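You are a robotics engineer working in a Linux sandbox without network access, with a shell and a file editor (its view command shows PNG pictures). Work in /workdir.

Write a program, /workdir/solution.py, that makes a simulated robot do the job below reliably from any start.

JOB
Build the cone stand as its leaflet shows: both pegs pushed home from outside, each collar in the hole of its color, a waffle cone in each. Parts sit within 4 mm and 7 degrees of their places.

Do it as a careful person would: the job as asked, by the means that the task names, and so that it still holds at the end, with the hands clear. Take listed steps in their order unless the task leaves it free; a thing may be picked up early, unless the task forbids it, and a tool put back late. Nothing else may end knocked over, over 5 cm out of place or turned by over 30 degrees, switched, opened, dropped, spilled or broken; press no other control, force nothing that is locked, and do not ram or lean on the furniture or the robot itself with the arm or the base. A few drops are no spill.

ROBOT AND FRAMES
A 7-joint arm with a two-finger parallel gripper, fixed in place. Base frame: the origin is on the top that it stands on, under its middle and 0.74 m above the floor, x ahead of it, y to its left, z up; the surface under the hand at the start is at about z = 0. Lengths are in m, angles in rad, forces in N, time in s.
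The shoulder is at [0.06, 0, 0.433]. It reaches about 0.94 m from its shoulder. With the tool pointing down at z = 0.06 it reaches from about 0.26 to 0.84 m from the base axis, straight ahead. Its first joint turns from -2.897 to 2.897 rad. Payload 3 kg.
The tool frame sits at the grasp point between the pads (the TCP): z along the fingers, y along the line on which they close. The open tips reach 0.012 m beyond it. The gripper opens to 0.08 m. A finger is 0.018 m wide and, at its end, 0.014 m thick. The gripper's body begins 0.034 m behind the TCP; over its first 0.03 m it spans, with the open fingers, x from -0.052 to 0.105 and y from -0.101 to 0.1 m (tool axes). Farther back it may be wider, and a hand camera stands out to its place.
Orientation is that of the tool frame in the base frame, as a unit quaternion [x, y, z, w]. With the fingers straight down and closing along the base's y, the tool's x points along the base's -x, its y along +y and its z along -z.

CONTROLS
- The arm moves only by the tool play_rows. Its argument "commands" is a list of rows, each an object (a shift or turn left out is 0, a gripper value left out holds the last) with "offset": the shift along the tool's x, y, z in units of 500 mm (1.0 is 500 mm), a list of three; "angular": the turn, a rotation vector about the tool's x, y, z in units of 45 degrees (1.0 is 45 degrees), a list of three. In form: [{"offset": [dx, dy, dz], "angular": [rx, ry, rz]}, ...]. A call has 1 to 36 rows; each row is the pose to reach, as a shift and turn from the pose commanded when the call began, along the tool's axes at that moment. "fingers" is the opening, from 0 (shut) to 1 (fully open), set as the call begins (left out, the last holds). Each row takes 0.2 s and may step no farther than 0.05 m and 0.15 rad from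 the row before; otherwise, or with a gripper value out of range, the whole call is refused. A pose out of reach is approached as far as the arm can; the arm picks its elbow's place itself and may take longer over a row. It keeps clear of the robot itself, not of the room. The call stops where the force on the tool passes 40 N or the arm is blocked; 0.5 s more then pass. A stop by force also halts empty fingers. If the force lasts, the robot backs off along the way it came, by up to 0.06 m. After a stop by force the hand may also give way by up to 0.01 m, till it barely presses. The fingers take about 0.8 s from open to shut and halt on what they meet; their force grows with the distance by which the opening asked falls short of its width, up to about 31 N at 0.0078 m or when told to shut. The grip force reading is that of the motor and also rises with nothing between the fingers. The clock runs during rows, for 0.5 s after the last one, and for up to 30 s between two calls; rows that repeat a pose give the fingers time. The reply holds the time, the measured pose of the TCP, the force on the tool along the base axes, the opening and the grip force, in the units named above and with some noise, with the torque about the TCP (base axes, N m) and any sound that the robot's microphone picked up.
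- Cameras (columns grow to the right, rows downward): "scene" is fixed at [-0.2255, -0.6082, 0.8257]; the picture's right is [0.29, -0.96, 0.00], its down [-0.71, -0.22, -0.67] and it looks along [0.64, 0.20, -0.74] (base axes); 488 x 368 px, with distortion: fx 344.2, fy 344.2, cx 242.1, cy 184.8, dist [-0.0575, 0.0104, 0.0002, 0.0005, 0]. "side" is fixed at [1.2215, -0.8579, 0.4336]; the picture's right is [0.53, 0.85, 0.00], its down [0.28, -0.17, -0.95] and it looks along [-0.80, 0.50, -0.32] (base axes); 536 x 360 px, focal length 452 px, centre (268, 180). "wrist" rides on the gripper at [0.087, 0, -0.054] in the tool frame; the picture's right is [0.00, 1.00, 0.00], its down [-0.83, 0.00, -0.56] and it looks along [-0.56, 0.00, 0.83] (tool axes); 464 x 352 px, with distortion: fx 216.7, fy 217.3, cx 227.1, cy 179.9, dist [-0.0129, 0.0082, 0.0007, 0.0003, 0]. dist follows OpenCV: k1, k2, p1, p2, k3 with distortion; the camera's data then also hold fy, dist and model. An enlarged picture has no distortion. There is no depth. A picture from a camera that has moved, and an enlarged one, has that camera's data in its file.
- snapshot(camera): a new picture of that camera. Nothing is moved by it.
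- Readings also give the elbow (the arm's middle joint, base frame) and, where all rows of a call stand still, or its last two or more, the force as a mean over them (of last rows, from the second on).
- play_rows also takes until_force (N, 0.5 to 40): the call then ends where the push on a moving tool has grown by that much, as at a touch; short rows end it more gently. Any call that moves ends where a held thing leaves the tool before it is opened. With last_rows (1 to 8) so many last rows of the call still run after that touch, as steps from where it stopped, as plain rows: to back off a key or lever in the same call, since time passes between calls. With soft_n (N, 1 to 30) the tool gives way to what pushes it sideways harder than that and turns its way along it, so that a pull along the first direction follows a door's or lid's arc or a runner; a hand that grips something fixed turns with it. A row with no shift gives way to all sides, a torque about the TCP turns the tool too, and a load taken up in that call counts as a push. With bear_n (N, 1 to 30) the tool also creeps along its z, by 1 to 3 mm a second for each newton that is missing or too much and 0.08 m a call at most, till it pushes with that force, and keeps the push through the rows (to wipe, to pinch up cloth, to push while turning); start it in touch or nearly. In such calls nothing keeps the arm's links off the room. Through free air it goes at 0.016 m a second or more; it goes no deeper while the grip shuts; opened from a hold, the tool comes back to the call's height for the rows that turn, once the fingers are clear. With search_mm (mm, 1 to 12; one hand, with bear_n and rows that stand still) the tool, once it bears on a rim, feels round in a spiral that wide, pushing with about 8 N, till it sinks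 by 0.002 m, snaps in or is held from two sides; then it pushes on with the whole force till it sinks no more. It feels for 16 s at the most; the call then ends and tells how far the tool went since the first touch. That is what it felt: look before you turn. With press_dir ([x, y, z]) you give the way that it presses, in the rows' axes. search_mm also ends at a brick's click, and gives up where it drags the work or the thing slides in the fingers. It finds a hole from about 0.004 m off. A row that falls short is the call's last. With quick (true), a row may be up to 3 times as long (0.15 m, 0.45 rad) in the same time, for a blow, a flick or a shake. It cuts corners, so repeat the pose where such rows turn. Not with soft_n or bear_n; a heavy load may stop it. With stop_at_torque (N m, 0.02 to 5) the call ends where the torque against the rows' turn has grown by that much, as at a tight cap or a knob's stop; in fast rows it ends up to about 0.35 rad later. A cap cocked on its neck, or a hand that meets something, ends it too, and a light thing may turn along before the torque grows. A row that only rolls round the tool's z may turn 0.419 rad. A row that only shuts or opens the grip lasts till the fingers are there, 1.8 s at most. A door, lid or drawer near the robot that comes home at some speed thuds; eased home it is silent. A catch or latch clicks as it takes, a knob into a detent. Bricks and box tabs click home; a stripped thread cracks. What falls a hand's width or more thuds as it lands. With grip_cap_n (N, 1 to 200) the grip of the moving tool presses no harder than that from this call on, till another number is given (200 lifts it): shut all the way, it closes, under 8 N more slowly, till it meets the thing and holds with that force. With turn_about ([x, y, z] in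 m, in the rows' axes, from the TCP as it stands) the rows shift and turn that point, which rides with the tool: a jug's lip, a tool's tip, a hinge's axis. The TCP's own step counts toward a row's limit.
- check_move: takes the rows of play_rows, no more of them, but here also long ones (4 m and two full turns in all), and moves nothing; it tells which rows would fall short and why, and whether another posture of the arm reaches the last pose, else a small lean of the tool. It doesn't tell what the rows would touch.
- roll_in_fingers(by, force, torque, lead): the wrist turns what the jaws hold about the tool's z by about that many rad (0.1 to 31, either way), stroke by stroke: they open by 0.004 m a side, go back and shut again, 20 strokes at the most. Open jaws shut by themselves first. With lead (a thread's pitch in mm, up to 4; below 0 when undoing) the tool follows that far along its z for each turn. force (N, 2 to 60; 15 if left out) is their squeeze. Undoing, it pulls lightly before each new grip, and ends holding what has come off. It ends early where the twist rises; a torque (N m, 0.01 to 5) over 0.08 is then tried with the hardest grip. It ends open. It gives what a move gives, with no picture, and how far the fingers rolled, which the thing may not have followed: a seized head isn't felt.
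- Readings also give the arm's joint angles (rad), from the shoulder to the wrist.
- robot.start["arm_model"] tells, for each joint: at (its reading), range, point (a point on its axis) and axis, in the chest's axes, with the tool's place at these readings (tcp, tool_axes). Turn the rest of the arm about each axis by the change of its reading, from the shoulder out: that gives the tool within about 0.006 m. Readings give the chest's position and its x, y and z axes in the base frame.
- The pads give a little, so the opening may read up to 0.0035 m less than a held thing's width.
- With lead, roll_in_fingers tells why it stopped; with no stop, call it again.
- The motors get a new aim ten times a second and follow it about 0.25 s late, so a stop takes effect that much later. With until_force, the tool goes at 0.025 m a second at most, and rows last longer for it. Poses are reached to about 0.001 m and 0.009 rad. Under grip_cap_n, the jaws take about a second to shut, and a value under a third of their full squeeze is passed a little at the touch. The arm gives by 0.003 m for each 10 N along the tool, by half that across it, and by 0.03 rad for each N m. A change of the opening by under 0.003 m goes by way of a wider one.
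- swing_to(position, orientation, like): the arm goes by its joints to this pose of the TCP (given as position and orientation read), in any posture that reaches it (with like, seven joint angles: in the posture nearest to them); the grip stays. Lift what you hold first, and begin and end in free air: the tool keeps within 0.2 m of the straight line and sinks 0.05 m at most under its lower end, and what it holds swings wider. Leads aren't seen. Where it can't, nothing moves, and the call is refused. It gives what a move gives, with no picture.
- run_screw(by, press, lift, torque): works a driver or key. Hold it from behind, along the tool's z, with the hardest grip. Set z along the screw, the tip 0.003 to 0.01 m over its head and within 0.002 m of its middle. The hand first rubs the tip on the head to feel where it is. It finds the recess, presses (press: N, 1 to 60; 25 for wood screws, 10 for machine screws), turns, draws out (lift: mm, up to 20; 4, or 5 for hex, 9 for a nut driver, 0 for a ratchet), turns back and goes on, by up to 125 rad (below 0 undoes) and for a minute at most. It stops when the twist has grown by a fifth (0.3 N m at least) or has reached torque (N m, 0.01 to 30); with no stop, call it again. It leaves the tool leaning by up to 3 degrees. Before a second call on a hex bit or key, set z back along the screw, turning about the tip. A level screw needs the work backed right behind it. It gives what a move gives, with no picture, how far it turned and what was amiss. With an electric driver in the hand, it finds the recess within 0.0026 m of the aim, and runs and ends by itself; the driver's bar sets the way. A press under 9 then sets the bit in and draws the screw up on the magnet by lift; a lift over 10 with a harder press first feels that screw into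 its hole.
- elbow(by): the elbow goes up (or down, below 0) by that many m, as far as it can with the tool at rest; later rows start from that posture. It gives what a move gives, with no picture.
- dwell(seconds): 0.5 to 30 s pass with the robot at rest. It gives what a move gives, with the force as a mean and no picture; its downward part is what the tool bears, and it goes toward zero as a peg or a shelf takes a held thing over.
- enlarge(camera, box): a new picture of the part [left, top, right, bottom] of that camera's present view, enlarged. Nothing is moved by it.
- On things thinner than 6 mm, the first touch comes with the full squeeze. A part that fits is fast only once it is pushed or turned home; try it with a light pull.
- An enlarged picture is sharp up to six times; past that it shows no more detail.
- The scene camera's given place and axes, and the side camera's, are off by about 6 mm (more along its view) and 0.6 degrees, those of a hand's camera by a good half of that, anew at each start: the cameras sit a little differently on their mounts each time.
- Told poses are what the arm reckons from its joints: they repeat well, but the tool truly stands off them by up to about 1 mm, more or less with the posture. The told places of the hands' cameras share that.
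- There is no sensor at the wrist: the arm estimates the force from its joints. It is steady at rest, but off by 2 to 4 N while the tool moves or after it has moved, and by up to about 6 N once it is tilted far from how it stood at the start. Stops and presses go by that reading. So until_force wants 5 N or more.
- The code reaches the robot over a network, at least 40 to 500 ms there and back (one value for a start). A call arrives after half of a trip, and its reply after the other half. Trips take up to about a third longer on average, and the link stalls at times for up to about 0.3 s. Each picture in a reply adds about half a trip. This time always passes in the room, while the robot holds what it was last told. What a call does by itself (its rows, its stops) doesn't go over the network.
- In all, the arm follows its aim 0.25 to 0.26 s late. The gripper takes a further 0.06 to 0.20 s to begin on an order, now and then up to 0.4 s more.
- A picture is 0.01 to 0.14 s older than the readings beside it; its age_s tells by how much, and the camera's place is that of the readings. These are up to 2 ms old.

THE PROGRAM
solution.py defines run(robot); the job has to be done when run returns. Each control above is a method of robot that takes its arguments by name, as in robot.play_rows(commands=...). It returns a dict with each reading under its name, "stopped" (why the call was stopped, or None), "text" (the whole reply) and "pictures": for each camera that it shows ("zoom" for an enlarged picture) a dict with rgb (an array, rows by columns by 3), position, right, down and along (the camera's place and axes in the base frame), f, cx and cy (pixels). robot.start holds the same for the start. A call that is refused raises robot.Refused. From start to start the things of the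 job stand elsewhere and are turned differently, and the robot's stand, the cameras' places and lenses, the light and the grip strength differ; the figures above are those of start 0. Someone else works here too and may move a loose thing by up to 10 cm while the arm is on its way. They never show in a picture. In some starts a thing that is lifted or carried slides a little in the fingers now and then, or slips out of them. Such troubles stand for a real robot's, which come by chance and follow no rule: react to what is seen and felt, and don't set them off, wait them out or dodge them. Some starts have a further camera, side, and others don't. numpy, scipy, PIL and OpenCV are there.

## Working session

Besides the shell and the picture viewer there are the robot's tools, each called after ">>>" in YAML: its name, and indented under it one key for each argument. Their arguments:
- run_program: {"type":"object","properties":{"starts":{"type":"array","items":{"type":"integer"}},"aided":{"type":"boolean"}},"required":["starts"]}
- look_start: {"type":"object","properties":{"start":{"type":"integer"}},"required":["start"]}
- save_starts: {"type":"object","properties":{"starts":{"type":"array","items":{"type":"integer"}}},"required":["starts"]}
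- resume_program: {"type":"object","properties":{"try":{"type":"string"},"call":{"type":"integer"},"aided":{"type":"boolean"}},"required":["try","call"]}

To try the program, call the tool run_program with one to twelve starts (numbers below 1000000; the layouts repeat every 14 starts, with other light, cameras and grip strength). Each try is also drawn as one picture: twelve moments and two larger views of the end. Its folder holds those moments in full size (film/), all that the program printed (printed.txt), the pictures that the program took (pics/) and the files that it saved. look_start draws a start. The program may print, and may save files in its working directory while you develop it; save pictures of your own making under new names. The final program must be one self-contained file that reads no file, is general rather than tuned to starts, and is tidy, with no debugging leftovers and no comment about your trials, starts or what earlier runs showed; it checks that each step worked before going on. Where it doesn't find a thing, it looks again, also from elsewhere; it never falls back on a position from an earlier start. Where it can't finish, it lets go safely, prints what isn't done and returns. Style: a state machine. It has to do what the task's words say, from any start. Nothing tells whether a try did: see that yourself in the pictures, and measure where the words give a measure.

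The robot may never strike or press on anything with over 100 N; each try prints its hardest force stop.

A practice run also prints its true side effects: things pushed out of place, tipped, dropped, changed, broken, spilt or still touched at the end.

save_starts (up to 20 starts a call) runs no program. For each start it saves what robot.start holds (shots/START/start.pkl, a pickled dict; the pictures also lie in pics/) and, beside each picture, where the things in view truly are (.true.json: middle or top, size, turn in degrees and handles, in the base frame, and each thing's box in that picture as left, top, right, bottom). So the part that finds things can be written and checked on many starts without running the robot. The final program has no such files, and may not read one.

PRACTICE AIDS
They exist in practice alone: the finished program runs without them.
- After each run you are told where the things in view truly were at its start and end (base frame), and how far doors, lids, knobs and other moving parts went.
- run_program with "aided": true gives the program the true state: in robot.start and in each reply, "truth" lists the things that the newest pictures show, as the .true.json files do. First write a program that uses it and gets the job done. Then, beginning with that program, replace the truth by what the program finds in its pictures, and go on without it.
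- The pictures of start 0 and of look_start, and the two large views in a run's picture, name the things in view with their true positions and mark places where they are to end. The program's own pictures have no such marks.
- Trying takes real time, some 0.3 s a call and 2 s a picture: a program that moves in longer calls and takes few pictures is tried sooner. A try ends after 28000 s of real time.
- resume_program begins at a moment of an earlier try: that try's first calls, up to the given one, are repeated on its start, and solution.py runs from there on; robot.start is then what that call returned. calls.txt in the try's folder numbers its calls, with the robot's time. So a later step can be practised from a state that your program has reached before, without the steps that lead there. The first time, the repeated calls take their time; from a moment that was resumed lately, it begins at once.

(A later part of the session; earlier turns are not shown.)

```bash
cd /workdir && cp -r src src_017 2>/dev/null; wc -l src/*; cat src/a_head.py src/b_shapes.py
```

```text
  113 src/a_head.py
  276 src/b_shapes.py
  319 src/c_vision.py
  174 src/d_arm.py
  225 src/e_plan.py
  212 src/f_world.py
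  421 src/g_builder.py
 1740 total
"""Builds the cone stand as its leaflet shows.

The parts are found with the wrist camera by fitting their models to the pictures.  Grasps and paths are
planned on a height map of everything that was found.  A state machine (Builder) takes the parts in the
leaflet's order, and looks at each one before it is gripped, in the hand, and again in its place.
Lengths are in m and angles in rad, except in the part models, which are in mm.
"""
from collections import Counter, namedtuple
from functools import cached_property, lru_cache

import cv2
import numpy as np
from scipy.spatial.transform import Rotation

MM = 1e-3
DEG = np.pi / 180
UP = np.array([0.0, 0.0, 1.0])


class Trouble(Exception):
    """A step did not go as planned."""


# ---------------------------------------------------------------- poses (4 x 4, singly or in stacks)

def pose(at=(0, 0, 0), turn=(0, 0, 0)):
    """The pose with this origin and this rotation vector."""
    at, turn = np.broadcast_arrays(np.asarray(at, float), np.asarray(turn, float))
    result = np.zeros(at.shape[:-1] + (4, 4))
    result[..., :3, :3] = Rotation.from_rotvec(turn.reshape(-1, 3).copy()).as_matrix().reshape(at.shape + (3,))
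    result[..., :3, 3] = at
    result[..., 3, 3] = 1
    return result


def spin(axis, angle):
    """Turns about the x, y or z axis (0, 1 or 2)."""
    return pose(turn=np.multiply.outer(angle, np.eye(3)[axis]))


def from_axes(at, x, y, z):
    result = pose(at)
    result[:3, :3] = Rotation.from_matrix(np.column_stack([x, y, z])).as_matrix()
    return result


def inverse(frame):
    return np.linalg.inv(frame)


def rotvec(frame):
    return Rotation.from_matrix(frame[..., :3, :3]).as_rotvec()


def carry(frame, points):
    """Points given in the frame (or in each of a stack of frames), in the frame's parent."""
    return points @ frame[..., :3, :3].swapaxes(-1, -2) + frame[..., None, :3, 3]


def apart(first, second):
    """The distance and the angle between two poses."""
    step = inverse(first) @ second
    return norm(step[..., :3, 3]), norm(rotvec(step))


def between(first, second, shares):
    """Poses on the straight way from the first to the second."""
    step = inverse(first) @ second
    return first @ pose(shares[:, None] * step[..., :3, 3], shares[:, None] * rotvec(step))


def paced(chain, step, turn=0.14):
    """Poses along a chain of poses, at most a step and a turn apart, that start and end gently."""
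    chain = np.array(chain)
    distances, angles = apart(chain[:-1], chain[1:])
    efforts = np.r_[0, np.cumsum(np.maximum(distances / step, angles / turn) + 1e-9)]
    ramp = np.arange(np.ceil(efforts[-1]) + 2 if efforts[-1] > 0.1 else 1) + 1
    shares = np.cumsum(np.minimum(np.minimum(ramp, ramp[::-1]), 3))
    marks = np.interp(shares / shares[-1] * efforts[-1], efforts, np.arange(len(chain)))
    links = np.minimum(marks.astype(int), len(chain) - 2)
    return between(chain[links], chain[links + 1], marks - links)


def raised(frame, height):
    return pose(np.multiply.outer(height, UP)) @ frame


def heading(frame):
    return np.arctan2(frame[..., 1, 0] - frame[..., 0, 1], frame[..., 0, 0] + frame[..., 1, 1])


def norm(vectors):
    return np.linalg.norm(vectors, axis=-1)


def unit(vectors):
    return vectors / (norm(vectors)[..., None] + 1e-12)


def span(reach, step):
    """Evenly spaced values from -reach to reach, zero among them."""
    return np.linspace(-reach, reach, 2 * int(np.ceil(reach / step - 1e-9)) + 1)


def grid(*axes):
    return np.stack(np.meshgrid(*axes, indexing='ij'), -1).reshape(-1, len(axes))


def some(rows, count):
    """At most so many of the rows, taken from all over."""
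    return rows[np.sort(np.random.default_rng(0).permutation(len(rows))[:count])]


# ---------------------------------------------------------------- models of the parts

AIR, SLATE, STEEL, GREEN, WOOD, BROWN, WAFFLE, PURPLE, PINK, BLACK, BLUE, TABLE = range(12)


class Prism:
    """A prism (in mm) over a rectangle of half sizes a, b with corner radius r, wider at its top by grow."""

    def __init__(self, tint, a, b, bottom, top, x=0, y=0, r=0, grow=0):
        self.tint = tint
        self.middle, self.half = np.array([x, y]) * MM, np.array([a, b]) * MM
        self.bottom, self.top, self.r = bottom * MM, top * MM, r * MM
        self.slope = grow / (top - bottom)
        self.round = a == b == r

    def holds(self, points):
        x, y = (np.abs(points[..., k] - self.middle[k]) - self.half[k] + self.r for k in (0, 1))
        z = points[..., 2]
        outside = np.hypot(np.maximum(x, 0), np.maximum(y, 0)) - self.r if self.r else np.maximum(x, y)
        return (outside <= self.slope * (z - self.bottom)) & (z >= self.bottom) & (z <= self.top)

    def outline(self, z, step):
        """Points round the prism at this height, and their outward directions."""
        grown = self.slope * (z - self.bottom)
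        r = self.r + grown if self.r else 0
        core = self.half + grown - r
        points, angles = [], []
        for side in range(4):
            first, second = (core * [(1, -1), (1, 1), (-1, 1), (-1, -1)][k % 4] for k in (side, side + 1))
            count = int(np.ceil(norm(second - first) / step - 1e-6))
            points += [first + (second - first) * (k + 0.5) / count for k in range(count)]
            angles += [side] * count
            count = int(np.ceil(r * np.pi / 2 / step))
            points += [second] * count
            angles += [side + (k + 0.5) / count for k in range(count)]
        angles = np.array(angles) * np.pi / 2
        outward = np.c_[np.cos(angles), np.sin(angles), 0 * angles]
        return np.c_[np.array(points) + self.middle, 0 * angles + z] + r * outward, outward

    def heights(self, step):
        count = int(np.ceil((self.top - self.bottom) / step))
        return self.bottom + (self.top - self.bottom) * (np.arange(count) + 0.5) / count

    def edges(self, step):
        """Rows of a point and a direction along the prism's edges."""
        rows = []
        for z in (self.bottom, self.top):
            points, outward = self.outline(z, step)
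            rows.append(np.c_[points, np.cross(UP, outward)])
        for corner in grid((-1, 1), (-1, 1)) if not self.r else ():
            z = self.heights(step)
            places = self.middle + corner * (self.half + self.slope * (z[:, None] - self.bottom))
            along = np.r_[corner * self.slope, 1]
            rows.append(np.c_[places, z, np.tile(along / norm(along), (len(z), 1))])
        return np.vstack(rows)

    def contour(self, eye, step):
        """Like edges, for the two lines at which a round prism curves out of sight."""
        off = eye[:2] - self.middle
        cosine = (self.r + self.slope * (eye[2] - self.bottom)) / (norm(off) + 1e-9)
        rows = [np.empty((0, 6))]
        for side in (-1, 1) if self.round and abs(cosine) < 0.97 else ():
            angle = np.arctan2(off[1], off[0]) + side * np.arccos(cosine)
            outward, z = np.array([np.cos(angle), np.sin(angle)]), self.heights(step)
            places = self.middle + np.outer(self.r + self.slope * (z - self.bottom), outward)
            along = np.r_[outward * self.slope, 1]
            rows.append(np.c_[places, z, np.tile(along / norm(along), (len(z), 1))])
        return np.vstack(rows)

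    def skin(self, step):
        """Rows of a point and a direction across the prism's faces."""
        rows = [np.c_[self.outline(z, step)] for z in self.heights(step)]
        for z in (self.bottom, self.top):
            half = self.half + self.slope * (z - self.bottom) - 1e-5
            places = self.middle + grid(span(half[0], step), span(half[1], step))
            points = np.c_[places, np.full(len(places), z)]
            points = points[self.holds(points)]
            rows.append(np.c_[points, np.tile(UP, (len(points), 1))])
        return np.vstack(rows)


def disc(tint, r, bottom, top, x=0, grow=0):
    return Prism(tint, r, r, bottom, top, x=x, r=r, grow=grow)


Pinch = namedtuple('Pinch', 'at axis width cost')


class Shape:
    """A solid made of prisms; later ones override earlier ones, and those of AIR cut holes.

    Its origin is the middle of its underside as it sits in the stand.  symmetry counts the turns about z
    that leave it alike.  rests are the turns (in degrees) in which it can lie, those that it is best set down
    in first, and leans the turns off a rest from which it falls into it.  It is laid out in the usual one of
    its rests, lifted so far over the tray.  Pinches tell where, along which axis and across what width it can
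    be gripped, and squeeze how hard.
    """

    def __init__(self, prisms, step=3, rounding=0, symmetry=1, rests=((0, 0, 0),), leans=(), usual=0, lift=0,
                 pinches=(), squeeze=200):
        self.prisms, self.usual, self.pinches, self.squeeze = prisms, usual, pinches, squeeze
        self.step, self.rounding, self.lift = step * MM, rounding * MM, lift * MM
        self.round = symmetry > 2
        self.twins = spin(2, np.arange(symmetry) * 2 * np.pi / symmetry)
        self.turns, self.leans = (pose(turn=np.array(turns) * DEG) for turns in (rests, ((0, 0, 0), *leans)))
        solids = [p for p in prisms if p.tint != AIR]
        halves = [p.half + max(p.slope, 0) * (p.top - p.bottom) for p in solids]
        self.low = np.min([np.r_[p.middle - h, p.bottom] for p, h in zip(solids, halves)], 0)
        self.high = np.max([np.r_[p.middle + h, p.top] for p, h in zip(solids, halves)], 0)
        self.middle = (self.low + self.high) / 2
        self.radius = norm(self.high - self.low) / 2
        self.corners = grid(*zip(self.low, self.high))

    def tint_at(self, points):
        tints = np.zeros(points.shape[:-1], int)
        for prism in self.prisms:
            tints[prism.holds(points)] = prism.tint
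        return tints

    @cached_property
    def creases(self):
        """The edges at which the surface bends or changes colour, and the way out of those that are square."""
        edges = np.vstack([p.edges(self.step) for p in self.prisms])
        edges = edges[np.sort(np.unique(np.round(edges[:, :3], 4), axis=0, return_index=True)[1])]
        first = unit(np.cross(edges[:, 3:], np.where(np.abs(edges[:, 5:]) > 0.3, [1.0, 0, 0], UP)))
        angles = (np.arange(12)[:, None, None] + 0.4) * np.pi / 6
        probes = np.cos(angles) * first + np.sin(angles) * np.cross(edges[:, 3:], first)
        tints = self.tint_at(edges[:, :3] + 0.3 * MM * probes)
        solid = (tints != AIR).sum(0)
        painted = tints.max(0) != np.where(tints == AIR, TABLE, tints).min(0)
        outward = unit((probes * (tints == AIR)[..., None]).sum(0)) * (solid == 3)[:, None]
        return np.c_[edges, outward][(solid > 0) & (solid < 12) & ((solid != 6) | painted)]

    def edges(self, eye):
        """Rows of a point and a direction along each line that it shows to an eye in its own frame."""
        edges = np.vstack([self.creases] + [np.pad(p.contour(eye, self.step), ((0, 0), (0, 3)))
                                            for p in self.prisms if p.tint != AIR])
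        points, along, outward = np.split(edges, 3, axis=1)
        aside = np.cross(unit(eye - points), along)
        end_on, aside = norm(aside) < 0.25, unit(aside)
        aside *= np.where(self.tint_at(points + 0.2 * MM * aside) == AIR, 1, -1)[:, None]
        shown = ~end_on & ~self.hides(points + 0.2 * MM * aside, eye)
        facing = (aside * outward).sum(1, keepdims=True)
        bulge = np.where(np.abs(facing) > 0.71, aside * np.sign(facing), outward)
        return np.c_[points + self.rounding * (bulge - np.sqrt(2) * outward), along][shown]

    @cached_property
    def skin(self):
        """Rows of a point on the surface and its tint."""
        rows = np.vstack([p.skin(1.4 * MM) for p in self.prisms])
        inner, outer = (self.tint_at(rows[:, :3] + side * 0.2 * MM * rows[:, 3:]) for side in (-1, 1))
        return np.c_[rows[:, :3], inner + outer][(inner == AIR) != (outer == AIR)]

    @cached_property
    def points(self):
        """A thinner cloud of surface points."""
        points = self.skin[:, :3]
        return points[np.unique(np.round(points / (5 * MM)), axis=0, return_index=True)[1]]

    def grounded(self, turns):
        """The poses with these turns in which it touches the ground, with its middle over the origin."""
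        lowest = carry(turns, self.skin[:, :3])[..., 2].min(1)
        return pose(-np.c_[carry(turns, self.middle[None])[:, 0, :2], lowest]) @ turns

    @cached_property
    def rests(self):
        return self.grounded(self.turns)

    @cached_property
    def releases(self):
        """For each rest, the poses in which it may be let go to come to lie so."""
        return [raised(self.grounded(self.leans @ turn), 2 * MM) for turn in self.turns]

    def headings(self, frame):
        """The angle about the vertical after which it looks the same again as it lies."""
        return 2 * np.pi / (len(self.twins) if abs(frame[2, 2]) > 0.9 else 1)

    def hides(self, points, eye):
        """Which of the points it keeps from an eye; all in its own frame."""
        rays = eye - points
        rays /= norm(rays)[:, None]
        with np.errstate(divide='ignore', invalid='ignore'):
            walls = (np.array([self.low, self.high])[:, None] - points) / rays
        enter = np.maximum(np.nanmax(walls.min(0), 1), 0.8 * MM)
        leave = np.minimum(np.nanmin(walls.max(0), 1), norm(eye - points))
        hidden = enter < leave
        steps = enter[hidden] + (leave - enter)[hidden] * np.linspace(0.01, 0.99, 36)[:, None] ** 1.6
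        hidden[hidden] = self.tint_at(points[hidden] + steps[..., None] * rays[hidden]).any(0)
        return hidden


Thing = namedtuple('Thing', 'shape pose')


def middle(thing):
    return carry(thing.pose, thing.shape.middle[None])[..., 0, :]


def aligned(thing, frame):
    """Of the poses in which the thing looks as it does now, the nearest to the frame."""
    if thing.shape.round:
        return thing.pose @ spin(2, heading(inverse(thing.pose) @ frame))
    twins = thing.pose @ thing.shape.twins
    return twins[apart(twins, frame)[1].argmin()]


def deviation(thing, frame):
    """How far the thing is shifted and turned from lying in the frame."""
    return norm(middle(thing) - middle(Thing(thing.shape, frame))), apart(aligned(thing, frame), frame)[1]


RECESS_X, SLOT_X = 62, 140
RINGS = {PURPLE: -93, PINK: -31, BLACK: 31, BLUE: 93}
COLOUR_NAMES = {PURPLE: 'purple', PINK: 'pink', BLACK: 'black', BLUE: 'blue'}
BOTH = (-1, 1)

FOOT = Shape([Prism(SLATE, 165, 50, 0, 24)]
             + [Prism(AIR, 57.4, 28.4, 16, 24, x=s * RECESS_X) for s in BOTH]
             + [Prism(AIR, 4.6, 20.7, 6, 24, x=s * SLOT_X) for s in BOTH], step=4, symmetry=2)

DISH = Shape([Prism(STEEL, 56, 27, 0, 22, r=6.5), Prism(AIR, 53.2, 24.2, 2.7, 22, r=4)],
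             rounding=1.2, symmetry=2, rests=((0, 0, 0), (0, 90, 0), (90, 0, 0), (180, 0, 0)),
             pinches=(Pinch((54.6, 0, 21), 0, 2.8, 0), Pinch((0, 25.6, 21), 1, 2.8, 1), Pinch((0, 0, 11), 1, 54, 2),
                      Pinch((0, 10, 11), 2, 22, 3), Pinch((30, 0, 11), 1, 54, 3)))

UPRIGHT = Shape([Prism(GREEN, 2, 18, 0, 2, grow=2), Prism(GREEN, 4, 20, 2, 18), Prism(GREEN, 4, 28, 18, 100),
                 Prism(GREEN, 4, 15, 100, 128), Prism(GREEN, 4, 15, 128, 130, grow=-2), Prism(AIR, 4, 4.6, 108, 117.4)],
                step=2, symmetry=2, rests=((0, 90, 0), (0, 0, 0)), usual=1, lift=0.7,
                pinches=(Pinch((0, 0, 116), 0, 8, 0), Pinch((0, 0, 116), 1, 30, 2), Pinch((0, 0, 85), 1, 56, 2)))

RACK = Shape([Prism(GREEN, 162, 29, 0, 8)]
             + [disc(tint, 26.2, 7.5, 8, x=x) for tint, x in RINGS.items()]
             + [disc(AIR, 22.3, 0, 8, x=x) for x in RINGS.values()]
             + [Prism(AIR, 4.8, 15.8, 0, 8, x=s * SLOT_X) for s in BOTH], step=4, rounding=0.3, lift=8,
             pinches=(Pinch((0, 0, 6), 0, 19, 0), Pinch((0, 0, 6), 1, 58, 1)))

PEG = Shape([Prism(BROWN, 8, 8, 0, 18, x=-10), Prism(BROWN, 10, 4.1, 0, 8.2, x=8)], step=1.2, rounding=0.7,
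            rests=((0, 0, 0), (0, -90, 0), (90, 0, 0), (-90, 0, 0), (180, 0, 0)),
            leans=((20, 0, 0), (-20, 0, 0), (0, 20, 0), (0, -20, 0)),
            pinches=(Pinch((-14, 0, 9), 1, 16, 0), Pinch((-10, 0, 9), 1, 16, 1), Pinch((-10, 0, 9), 2, 18, 1),
                     Pinch((0, 0, 4), 0, 36, 2)))

COLLARS = {tint: Shape([disc(tint, 21.5, 0, 7.5), disc(tint, 26.4, 7.5, 18), disc(AIR, 15, 0, 18, grow=3.4)],
                       step=2, rounding=0.3, symmetry=24, rests=((0, 0, 0), (0, 90, 0), (180, 0, 0)), leans=((0, 8, 0),),
                       pinches=(Pinch((0, 0, 13), 1, 53, 0), Pinch((0, 0, 10), 1, 53, 2), Pinch((0, 22, 13), 1, 9, 2)))
           for tint in RINGS}

CONE = Shape([disc(WAFFLE, 3.4, 0, 102, grow=19.2), disc(BROWN, 22.7, 102, 120, grow=3.4),
              disc(BROWN, 3.5, 9, 102, grow=16.5), disc(AIR, 3, 10, 120, grow=19)],
             step=2, symmetry=24, rests=((0, 79.3, 0), (0, 180, 0)), leans=((0, 14.7, 0),), usual=1, squeeze=6,
             pinches=(Pinch((0, 0, 42), 1, 25, 0), Pinch((0, 0, 106), 1, 49, 0)))

PART_TRAY = Shape([Prism(WOOD, 119.5, 172, 0, 10), Prism(WOOD, 119.5, 4, 10, 34, y=168)]
                  + [Prism(WOOD, 35, 3.5, 10, 18, x=80, y=s * 124 - 5.5) for s in BOTH]
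                  + [Prism(WOOD, 12, 29, 10, 27, x=x, y=105.5) for x in (-85, -30)], step=6)
CONE_TRAY = Shape([Prism(WOOD, 100, 172, 0, 10), Prism(WOOD, 100, 4, 10, 34, y=168)], step=6)
TRAY_TOP = 10 * MM


def fingers(narrow, wide, margin=0):
    """The room (in the tool frame) that the fingers sweep between two openings, with a margin in mm."""
    inner, outer = narrow / MM / 2, wide / MM / 2
    return [Prism(BLACK, x + margin, (outer - inner + thick) / 2 + margin, back, front,
                  y=s * ((outer + inner + thick) / 2 + set_back))
            for s in BOTH for x, thick, set_back, back, front in ((9, 14.5, 0, -8, 12), (10.5, 21, 4, -34, -8))]


def palm(margin=0):
    """The gripper's body and its camera."""
    blocks = ((21, 102, -60, -34, 0), (31, 102, -140, -60, 0), (17, 18, -81, -43, -36),
              (19, 15, -83, -47, 91), (30, 7, -98, -68, 50))
    return [Prism(BLACK, a + margin, b + margin, back - margin, front + margin, x=x) for a, b, back, front, x in blocks]


def cloud(prisms, step):
    return np.vstack([rows[:, :3] for p in prisms for rows in (p.edges(step), p.skin(step))])
```

```bash
cd /workdir && cat src/c_vision.py
```

```text
# ---------------------------------------------------------------- seeing

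# Hue of each tint against the white of the table: log(red / green), log(blue / green) and log(brightness),
# and how far each of these may stray.
PALETTE = {
    SLATE: ((-0.02, 0.04, -1.1), (0.13, 0.15, 0.8)),
    STEEL: ((0.01, -0.02, -0.75), (0.16, 0.24, 0.7)),
    GREEN: ((-0.29, -0.14, -0.6), (0.21, 0.2, 1.0)),
    WOOD: ((0.23, -0.46, -0.4), (0.16, 0.28, 0.7)),
    BROWN: ((0.28, -0.3, -1.4), (0.22, 0.38, 1.3)),
    WAFFLE: ((0.35, -0.65, -0.4), (0.17, 0.3, 0.9)),
    PURPLE: ((0.33, 0.53, -0.7), (0.25, 0.33, 1.1)),
    PINK: ((0.68, 0.26, -0.4), (0.35, 0.22, 1.0)),
    BLACK: ((0.04, -0.12, -1.7), (0.3, 0.3, 1.0)),
    BLUE: ((-0.16, 0.52, -0.6), (0.3, 0.32, 1.1)),
    TABLE: ((0, 0, 0), (0.1, 0.15, 0.55)),
}

LYING = np.array([30 * MM, 30 * MM, 0.3 * MM, 0.002, 0.002, 0.5])
FREE = np.array([10 * MM, 10 * MM, 10 * MM, 0.2, 0.2, 0.2])
WIDE = (6, 4, 2.5, 1.5, 1, 1)

Match = namedtuple('Match', 'pose support colour seen evidence')


def told_pose(picture):
    return from_axes(picture['position'], picture['right'], picture['down'], picture['along'])


def table_white(rgb):
    """The colour of the table, from a picture that shows much of it."""
    pixels = rgb.reshape(-1, 3)[::7]
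    low, high = np.percentile(pixels.min(1), (60, 90))
    return np.median(pixels[(pixels.min(1) >= low) & (pixels.min(1) <= high)], 0)


class View:
    """An undistorted picture.  The camera truly stands at told @ mount."""

    def __init__(self, picture, mount, white, hand):
        self.told = told_pose(picture)
        self.camera = self.told @ mount
        self.f, self.centre = picture['f'], np.array([picture['cx'], picture['cy']])
        self.rgb = np.asarray(picture['rgb'], np.float32) / 255
        self.size = np.array(self.rgb.shape[1::-1])
        self.white = table_white(self.rgb) if white is None else white
        self.fingers, self.blockers = [hand], []
        self.spreads = {}
        lab = cv2.GaussianBlur(cv2.cvtColor(self.rgb, cv2.COLOR_RGB2Lab), (0, 0), 1.0)
        self.slopes = [cv2.Sobel(lab, -1, 1 - k, k, scale=1 / 8) for k in (0, 1)]
        self.grain = float(np.percentile(norm(self.slopes[0]), 35))

    @property
    def eye(self):
        return self.camera[:3, 3]

    def project(self, points):
        """Pixels of points in the room, and their distances along the camera's axis."""
        local = (points - self.eye) @ self.camera[:3, :3]
        depth = np.maximum(local[..., 2], 1e-3)
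        return self.centre + self.f * local[..., :2] / depth[..., None], depth

    def covers(self, pixels):
        return ((pixels > 2) & (pixels < self.size - 3)).all(-1)

    def normals(self, points, directions):
        """Directions in the picture across edges in the room."""
        along = self.project(points + 1e-4 * directions)[0] - self.project(points)[0]
        return unit(along[..., ::-1] * (-1, 1))

    def eye_in(self, frame):
        return carry(inverse(frame), self.eye[None])[0]

    def in_sight(self, points):
        """Which points in the room are in the picture and not behind a blocker."""
        free = self.covers(self.project(points)[0])
        for blocker in self.fingers + self.blockers:
            free[free] = ~blocker.shape.hides(carry(inverse(blocker.pose), points[free]), self.eye_in(blocker.pose))
        return free

    def edges(self, thing):
        edges = thing.shape.edges(self.eye_in(thing.pose))
        return edges[self.in_sight(carry(thing.pose, edges[:, :3]))]

    def skin(self, thing, count):
        skin = some(thing.shape.skin, 3 * count)
        skin = skin[~thing.shape.hides(skin[:, :3], self.eye_in(thing.pose))]
        return skin[self.in_sight(carry(thing.pose, skin[:, :3]))]

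    @cached_property
    def hues(self):
        red, green, blue = np.moveaxis(np.log(cv2.GaussianBlur(self.rgb, (0, 0), 1.2) / self.white + 0.04), -1, 0)
        return np.dstack([red - green, blue - green, np.maximum(np.maximum(red, green), blue)])

    @cached_property
    def tints(self):
        """For each tint, how well each pixel goes with it."""
        maps = np.zeros((TABLE + 1,) + self.rgb.shape[:2], np.float32)
        for tint, (usual, leeway) in PALETTE.items():
            maps[tint] = 1 / (1 + (((self.hues - usual) / leeway) ** 2).sum(-1) ** 3)
        return maps

    @cached_property
    def ridges(self):
        """For each of 8 directions, how clearly an edge runs across it at each pixel."""
        across, down = self.slopes
        whole = (across ** 2 + down ** 2).sum(-1) + 1e-9
        maps = []
        for angle in np.arange(8) * np.pi / 8:
            part = ((across * np.float32(np.cos(angle)) + down * np.float32(np.sin(angle))) ** 2).sum(-1)
            maps.append(part / (part + (4 * self.grain + 0.4) ** 2) * (part / whole) ** 3)
        return maps

    def spread(self, pixels):
        """The ridges, widened by so many pixels."""
        if pixels not in self.spreads:
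            widen = np.ones((2 * pixels + 1,) * 2, np.uint8)
            self.spreads[pixels] = np.array([cv2.GaussianBlur(cv2.dilate(m, widen), (0, 0), 0.6 * pixels + 0.5)
                                             for m in self.ridges])
        return self.spreads[pixels]

    def average(self, maps, layers, pixels):
        """The mean of the maps over rows of pixels; what is out of the picture counts little."""
        column, row = np.moveaxis(np.clip(pixels + 0.5, 0, self.size - 1).astype(int), -1, 0)
        return np.where(self.covers(pixels), maps[layers, row, column], 0.25).mean(-1)

    def colour_score(self, poses, skin):
        return self.average(self.tints, skin[:, 3].astype(int), self.project(carry(poses, skin[:, :3]))[0])

    def edge_score(self, poses, edges, slack):
        points = carry(poses, edges[:, :3])
        pixels, depth = self.project(points)
        normals = self.normals(points, edges[:, 3:] @ poses[..., :3, :3].swapaxes(-1, -2))
        layers = np.round(np.arctan2(normals[..., 1], normals[..., 0]) * 8 / np.pi).astype(int) % 8
        return self.average(self.spread(int(slack * self.f / depth.mean() + 0.5)), layers, pixels)

    def trace(self, thing, reach):
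        """Seeks the picture's edges across those of the thing, within reach.

        Gives the thing's edge points in sight, the pixels found for them, the directions sought in and
        whether anything was found.
        """
        edges = self.edges(thing)
        points = carry(thing.pose, edges[:, :3])
        pixels, depth = self.project(points)
        normals = self.normals(points, edges[:, 3:] @ thing.pose[:3, :3].T)
        if not len(points):
            return edges[:, :3], pixels, normals, np.zeros(0, bool)
        reach = np.clip(reach * self.f / depth, 2.0, 40)[:, None]
        steps = np.arange(-int(reach.max()) - 2, int(reach.max()) + 3)
        along = normals[:, ::-1] * (-1, 1)
        lines = (pixels + np.array([-2, 0, 2])[:, None, None] * along)[:, :, None] + normals[:, None] * steps[:, None]
        slopes = np.stack([np.mean([cv2.remap(slope, line, None, cv2.INTER_LINEAR) for line in lines.astype(np.float32)], 0)
                           for slope in self.slopes], -1)
        size, askew = (norm((slopes * way[:, None, None]).sum(-1)) for way in (normals, along))
        before, here, after, steps = size[:, :-2], size[:, 1:-1], size[:, 2:], steps[1:-1]
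        peaks = (here >= before) & (here > after) & (np.abs(steps) <= reach)
        peaks &= (here > 2 * self.grain + 0.15) & (here > 2.2 * askew[:, 1:-1])
        merit = peaks * here / (here + 4 * self.grain + 1) * np.exp(-1.4 * (steps / reach) ** 2)
        best = np.arange(len(merit)), merit.argmax(1)
        between = 0.5 * (before - after)[best] / np.minimum((before - 2 * here + after)[best], -1e-9)
        found = pixels + normals * (steps[best[1]] + np.clip(between, -0.5, 0.5))[:, None]
        return edges[:, :3], found, normals, peaks[best]

    def misfit(self, frame, traced):
        """How far traced points lie off their edges (in m, at the thing), with their places and the way off."""
        points, found, normals, _ = traced
        world = carry(frame, points)
        pixels, depth = self.project(world)
        outward = np.c_[normals, -((pixels - self.centre) * normals).sum(1) / self.f] @ self.camera[:3, :3].T
        return ((pixels - found) * normals).sum(1) * depth / self.f, world, outward, depth / self.f

    def bears_out(self, thing):
        """For the thing's edge points in sight: whether the picture has an edge there, the way across, and the trace."""
        traced = self.trace(thing, 1.0 * MM)
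        off, _, outward, pixel = self.misfit(thing.pose, traced)
        return traced[3] & (np.abs(off) < np.maximum(0.6 * MM, 1.2 * pixel)), outward, traced

    def borrowed(self, thing):
        """The share of the edges found for the thing that a blocker accounts for just as well."""
        hits, _, (_, pixels, normals, _) = self.bears_out(thing)
        taken = np.zeros(len(hits), bool)
        for blocker in self.blockers:
            edges = blocker.shape.edges(self.eye_in(blocker.pose))
            points = carry(blocker.pose, edges[:, :3])
            theirs, depth = self.project(points)
            across = self.normals(points, edges[:, 3:] @ blocker.pose[:3, :3].T)
            off, scale = pixels[:, None] - theirs, self.f / depth
            taken |= ((norm(off) < 1 + 0.6 * blocker.shape.step * scale) & (np.abs(normals @ across.T) > 0.9)
                      & (np.abs((off * across).sum(-1)) < 1 + 1 * MM * scale)).any(1)
        return (taken & hits).sum() / (hits.sum() + 1)


def fit(views, thing, leeway, basis=None, reaches=(2.5, 1.5, 1.0, 1.0), mount=False):
    """Moves the thing's model onto the edges in the views, within a leeway along and about the axes of a basis.

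    With mount, the camera's seat on the hand is corrected too.
    """
    shape, start = thing.shape, thing.pose
    basis = pose(middle(thing)) if basis is None else basis
    weights = np.r_[1 / leeway, np.repeat([1 / (4 * MM), 1 / 0.01], 3) if mount else []] ** 2
    change, cameras = np.zeros(len(weights)), [view.camera for view in views]
    frame = start
    for reach in reaches:
        traces = [view.trace(Thing(shape, frame), reach * MM) for view in views]
        for _ in range(3):
            stiffness, pull = np.diag(weights), -weights * change
            for view, traced in zip(views, traces):
                off, world, outward, pixel = view.misfit(frame, traced)
                slopes = [motion_slopes(basis, world, outward)]
                slopes = np.hstack(slopes + [-motion_slopes(view.camera, world, outward)] * mount)
                scale = np.maximum(0.2 * reach * MM, 0.5 * pixel)
                trust = traced[3] / (1 + (off / scale) ** 2) / np.maximum(0.6 * MM, 1.5 * pixel) ** 2
                stiffness += slopes.T @ (slopes * trust[:, None])
                pull -= slopes.T @ (off * trust)
            change += np.linalg.solve(stiffness, pull)
            frame = basis @ pose(change[:3], change[3:6]) @ inverse(basis) @ start
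            for view, camera in zip(views, cameras) if mount else ():
                view.camera = camera @ pose(change[6:9], change[9:])
    return judge(views, Thing(shape, frame))


def motion_slopes(basis, points, directions):
    """How far points go along their directions for a shift along, or a turn about, each axis of a basis."""
    return np.c_[directions @ basis[:3, :3], np.cross(points - basis[:3, 3], directions) @ basis[:3, :3]]


def judge(views, thing):
    """How well the views bear the thing out.

    support is the share of its edges in sight that are found, and is held down where those that run one way
    are missing.  colour is the share of its surface that has the right hue, seen the share of its edges that
    is in sight, and evidence the length of the edges found, less half of those missed.
    """
    hits, outward = (np.concatenate(rows) for rows in zip(*[view.bears_out(thing)[:2] for view in views]))
    weights = (unit(outward[:, :2]) @ spin(2, np.arange(6) * np.pi / 6)[:, :2, 0].T) ** 4
    weakest = ((hits @ weights + 2) / (weights.sum(0) + 4)).min()
    colours = [view.colour_score(thing.pose, skin) for view in views if len(skin := view.skin(thing, 100))]
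    return Match(thing.pose, min(hits.sum() / (len(hits) + 5), weakest + 0.25), np.mean(colours or [0]),
                 len(hits) / len(views) / len(thing.shape.creases), (1.5 * hits - 0.5).sum() * thing.shape.step)


def slide(view, thing, reach, step, basis):
    """The pose that suits the view best among those within reach along and about the axes of a basis."""
    steps = step / np.repeat([1, thing.shape.radius], 3)
    offsets = grid(*map(span, reach, steps))
    poses = basis @ pose(offsets[:, :3], offsets[:, 3:]) @ inverse(basis) @ thing.pose
    edges, skin = some(view.edges(thing), 110), view.skin(thing, 30)
    if len(edges) < 8 or len(skin) < 2:
        return thing
    scores = np.concatenate([view.edge_score(part, edges, step / 2) + 0.3 * view.colour_score(part, skin)
                             for part in np.array_split(poses, 1 + len(poses) // 3000)])
    return Thing(thing.shape, poses[np.argmax(scores - 0.02 * norm(offsets / (np.array(reach) + 1e-9)))])


def narrow_down(view, thing, reach, basis):
    """Seeks the thing coarsely, then finely, within reach along and about the axes of a basis."""
    reach = np.array(reach, float)
    for step in (max(3 * MM, reach[:3].max() / 7), 1.5 * MM):
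        thing = slide(view, thing, reach, step, basis)
        reach = np.minimum(reach, step * np.repeat([1, 1.5 / thing.shape.radius], 3))
    return thing


def locate(view, thing, reach, turn):
    """Fits a thing that lies within reach and turn of where it is thought to lie."""
    turn *= thing.shape.headings(thing.pose) > 1
    return fit([view], narrow_down(view, thing, (reach, reach, 0, 0, 0, turn), pose(middle(thing))), LYING)


def guesses(view, shape, rest, places, step, count):
    """The poses, lying in this rest at one of the places, whose colours and edges suit the view best."""
    above = carry(inverse(rest), 2 * UP[None])[0]
    skin = some(shape.skin, 600)
    if len(np.unique(skin[:, 3])) > 1:
        skin = skin[~shape.hides(skin[:, :3], above)]
    tints, counts = np.unique(skin[:, 3], return_counts=True)
    skin = np.vstack([some(skin[skin[:, 3] == tint], int(np.ceil(30 * number / len(skin))))
                      for tint, number in zip(tints, counts)])
    hull = cv2.convexHull(carry(rest, shape.points)[:, :2].astype(np.float32))[:, 0]
    border = some(np.concatenate(np.linspace(hull, np.roll(hull, 1, 0), 6)), 24)
    border = np.c_[border * (1 + 2 * step / np.abs(hull).max(0)), np.zeros(len(border))]
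    border = np.c_[carry(inverse(rest), border), np.full(len(border), tints[counts.argmax()])]

    period = shape.headings(rest)
    turns = spin(2, np.arange(0, period, min(0.3, 1.5 * step / shape.radius)) if period > 1 else [0.0]) @ rest
    places = pose(places)
    scores = np.concatenate([view.colour_score(places @ turn, skin) - 0.5 * view.colour_score(places @ turn, border)
                             for turn in turns])
    best = np.argsort(-scores)[:8000]
    poses = places[best % len(places)] @ turns[best // len(places)]
    scores = scores[best] + 2 * view.edge_score(poses, some(shape.edges(above), 80), 0.6 * step)
    middles, found = middle(Thing(shape, poses)), []
    while len(found) < count and scores.max() > 0:
        found.append(poses[scores.argmax()])
        alike = (poses[:, :3, :3] * found[-1][:3, :3]).sum((1, 2)) > 0
        scores[(norm(middles - middles[scores.argmax()]) < 20 * MM) & (alike | (len(shape.twins) > 1))] = 0
    return found


def discover(view, shape, rest, floor, count):
    """Fits the shape, lying in this rest, at its likeliest places in the view; floor gives the heights of places."""
    step = np.clip(shape.radius / 10, 4 * MM, 12 * MM)
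    places = floor(view.eye[:2] + grid(span(0.7, step), span(0.7, step)))
    places = places[view.covers(view.project(places)[0])]
    return [locate(view, Thing(shape, guess), 1.5 * step, min(0.3, 1.5 * step / shape.radius))
            for guess in (guesses(view, shape, rest, places, step, count) if len(places) else ())]


def merit(match):
    return match.support * np.sqrt(match.colour) * min(1, 0.3 + 3 * match.seen)


def outdoes(shape, rival, match, margin=0.07):
    """Whether the rival is clearly another pose than the match, and clearly a better one."""
    differs = np.greater(deviation(Thing(shape, rival.pose), match.pose), (2 * MM, 3 * DEG)).any()
    return differs and merit(rival) > merit(match) + margin and rival.evidence > match.evidence
```

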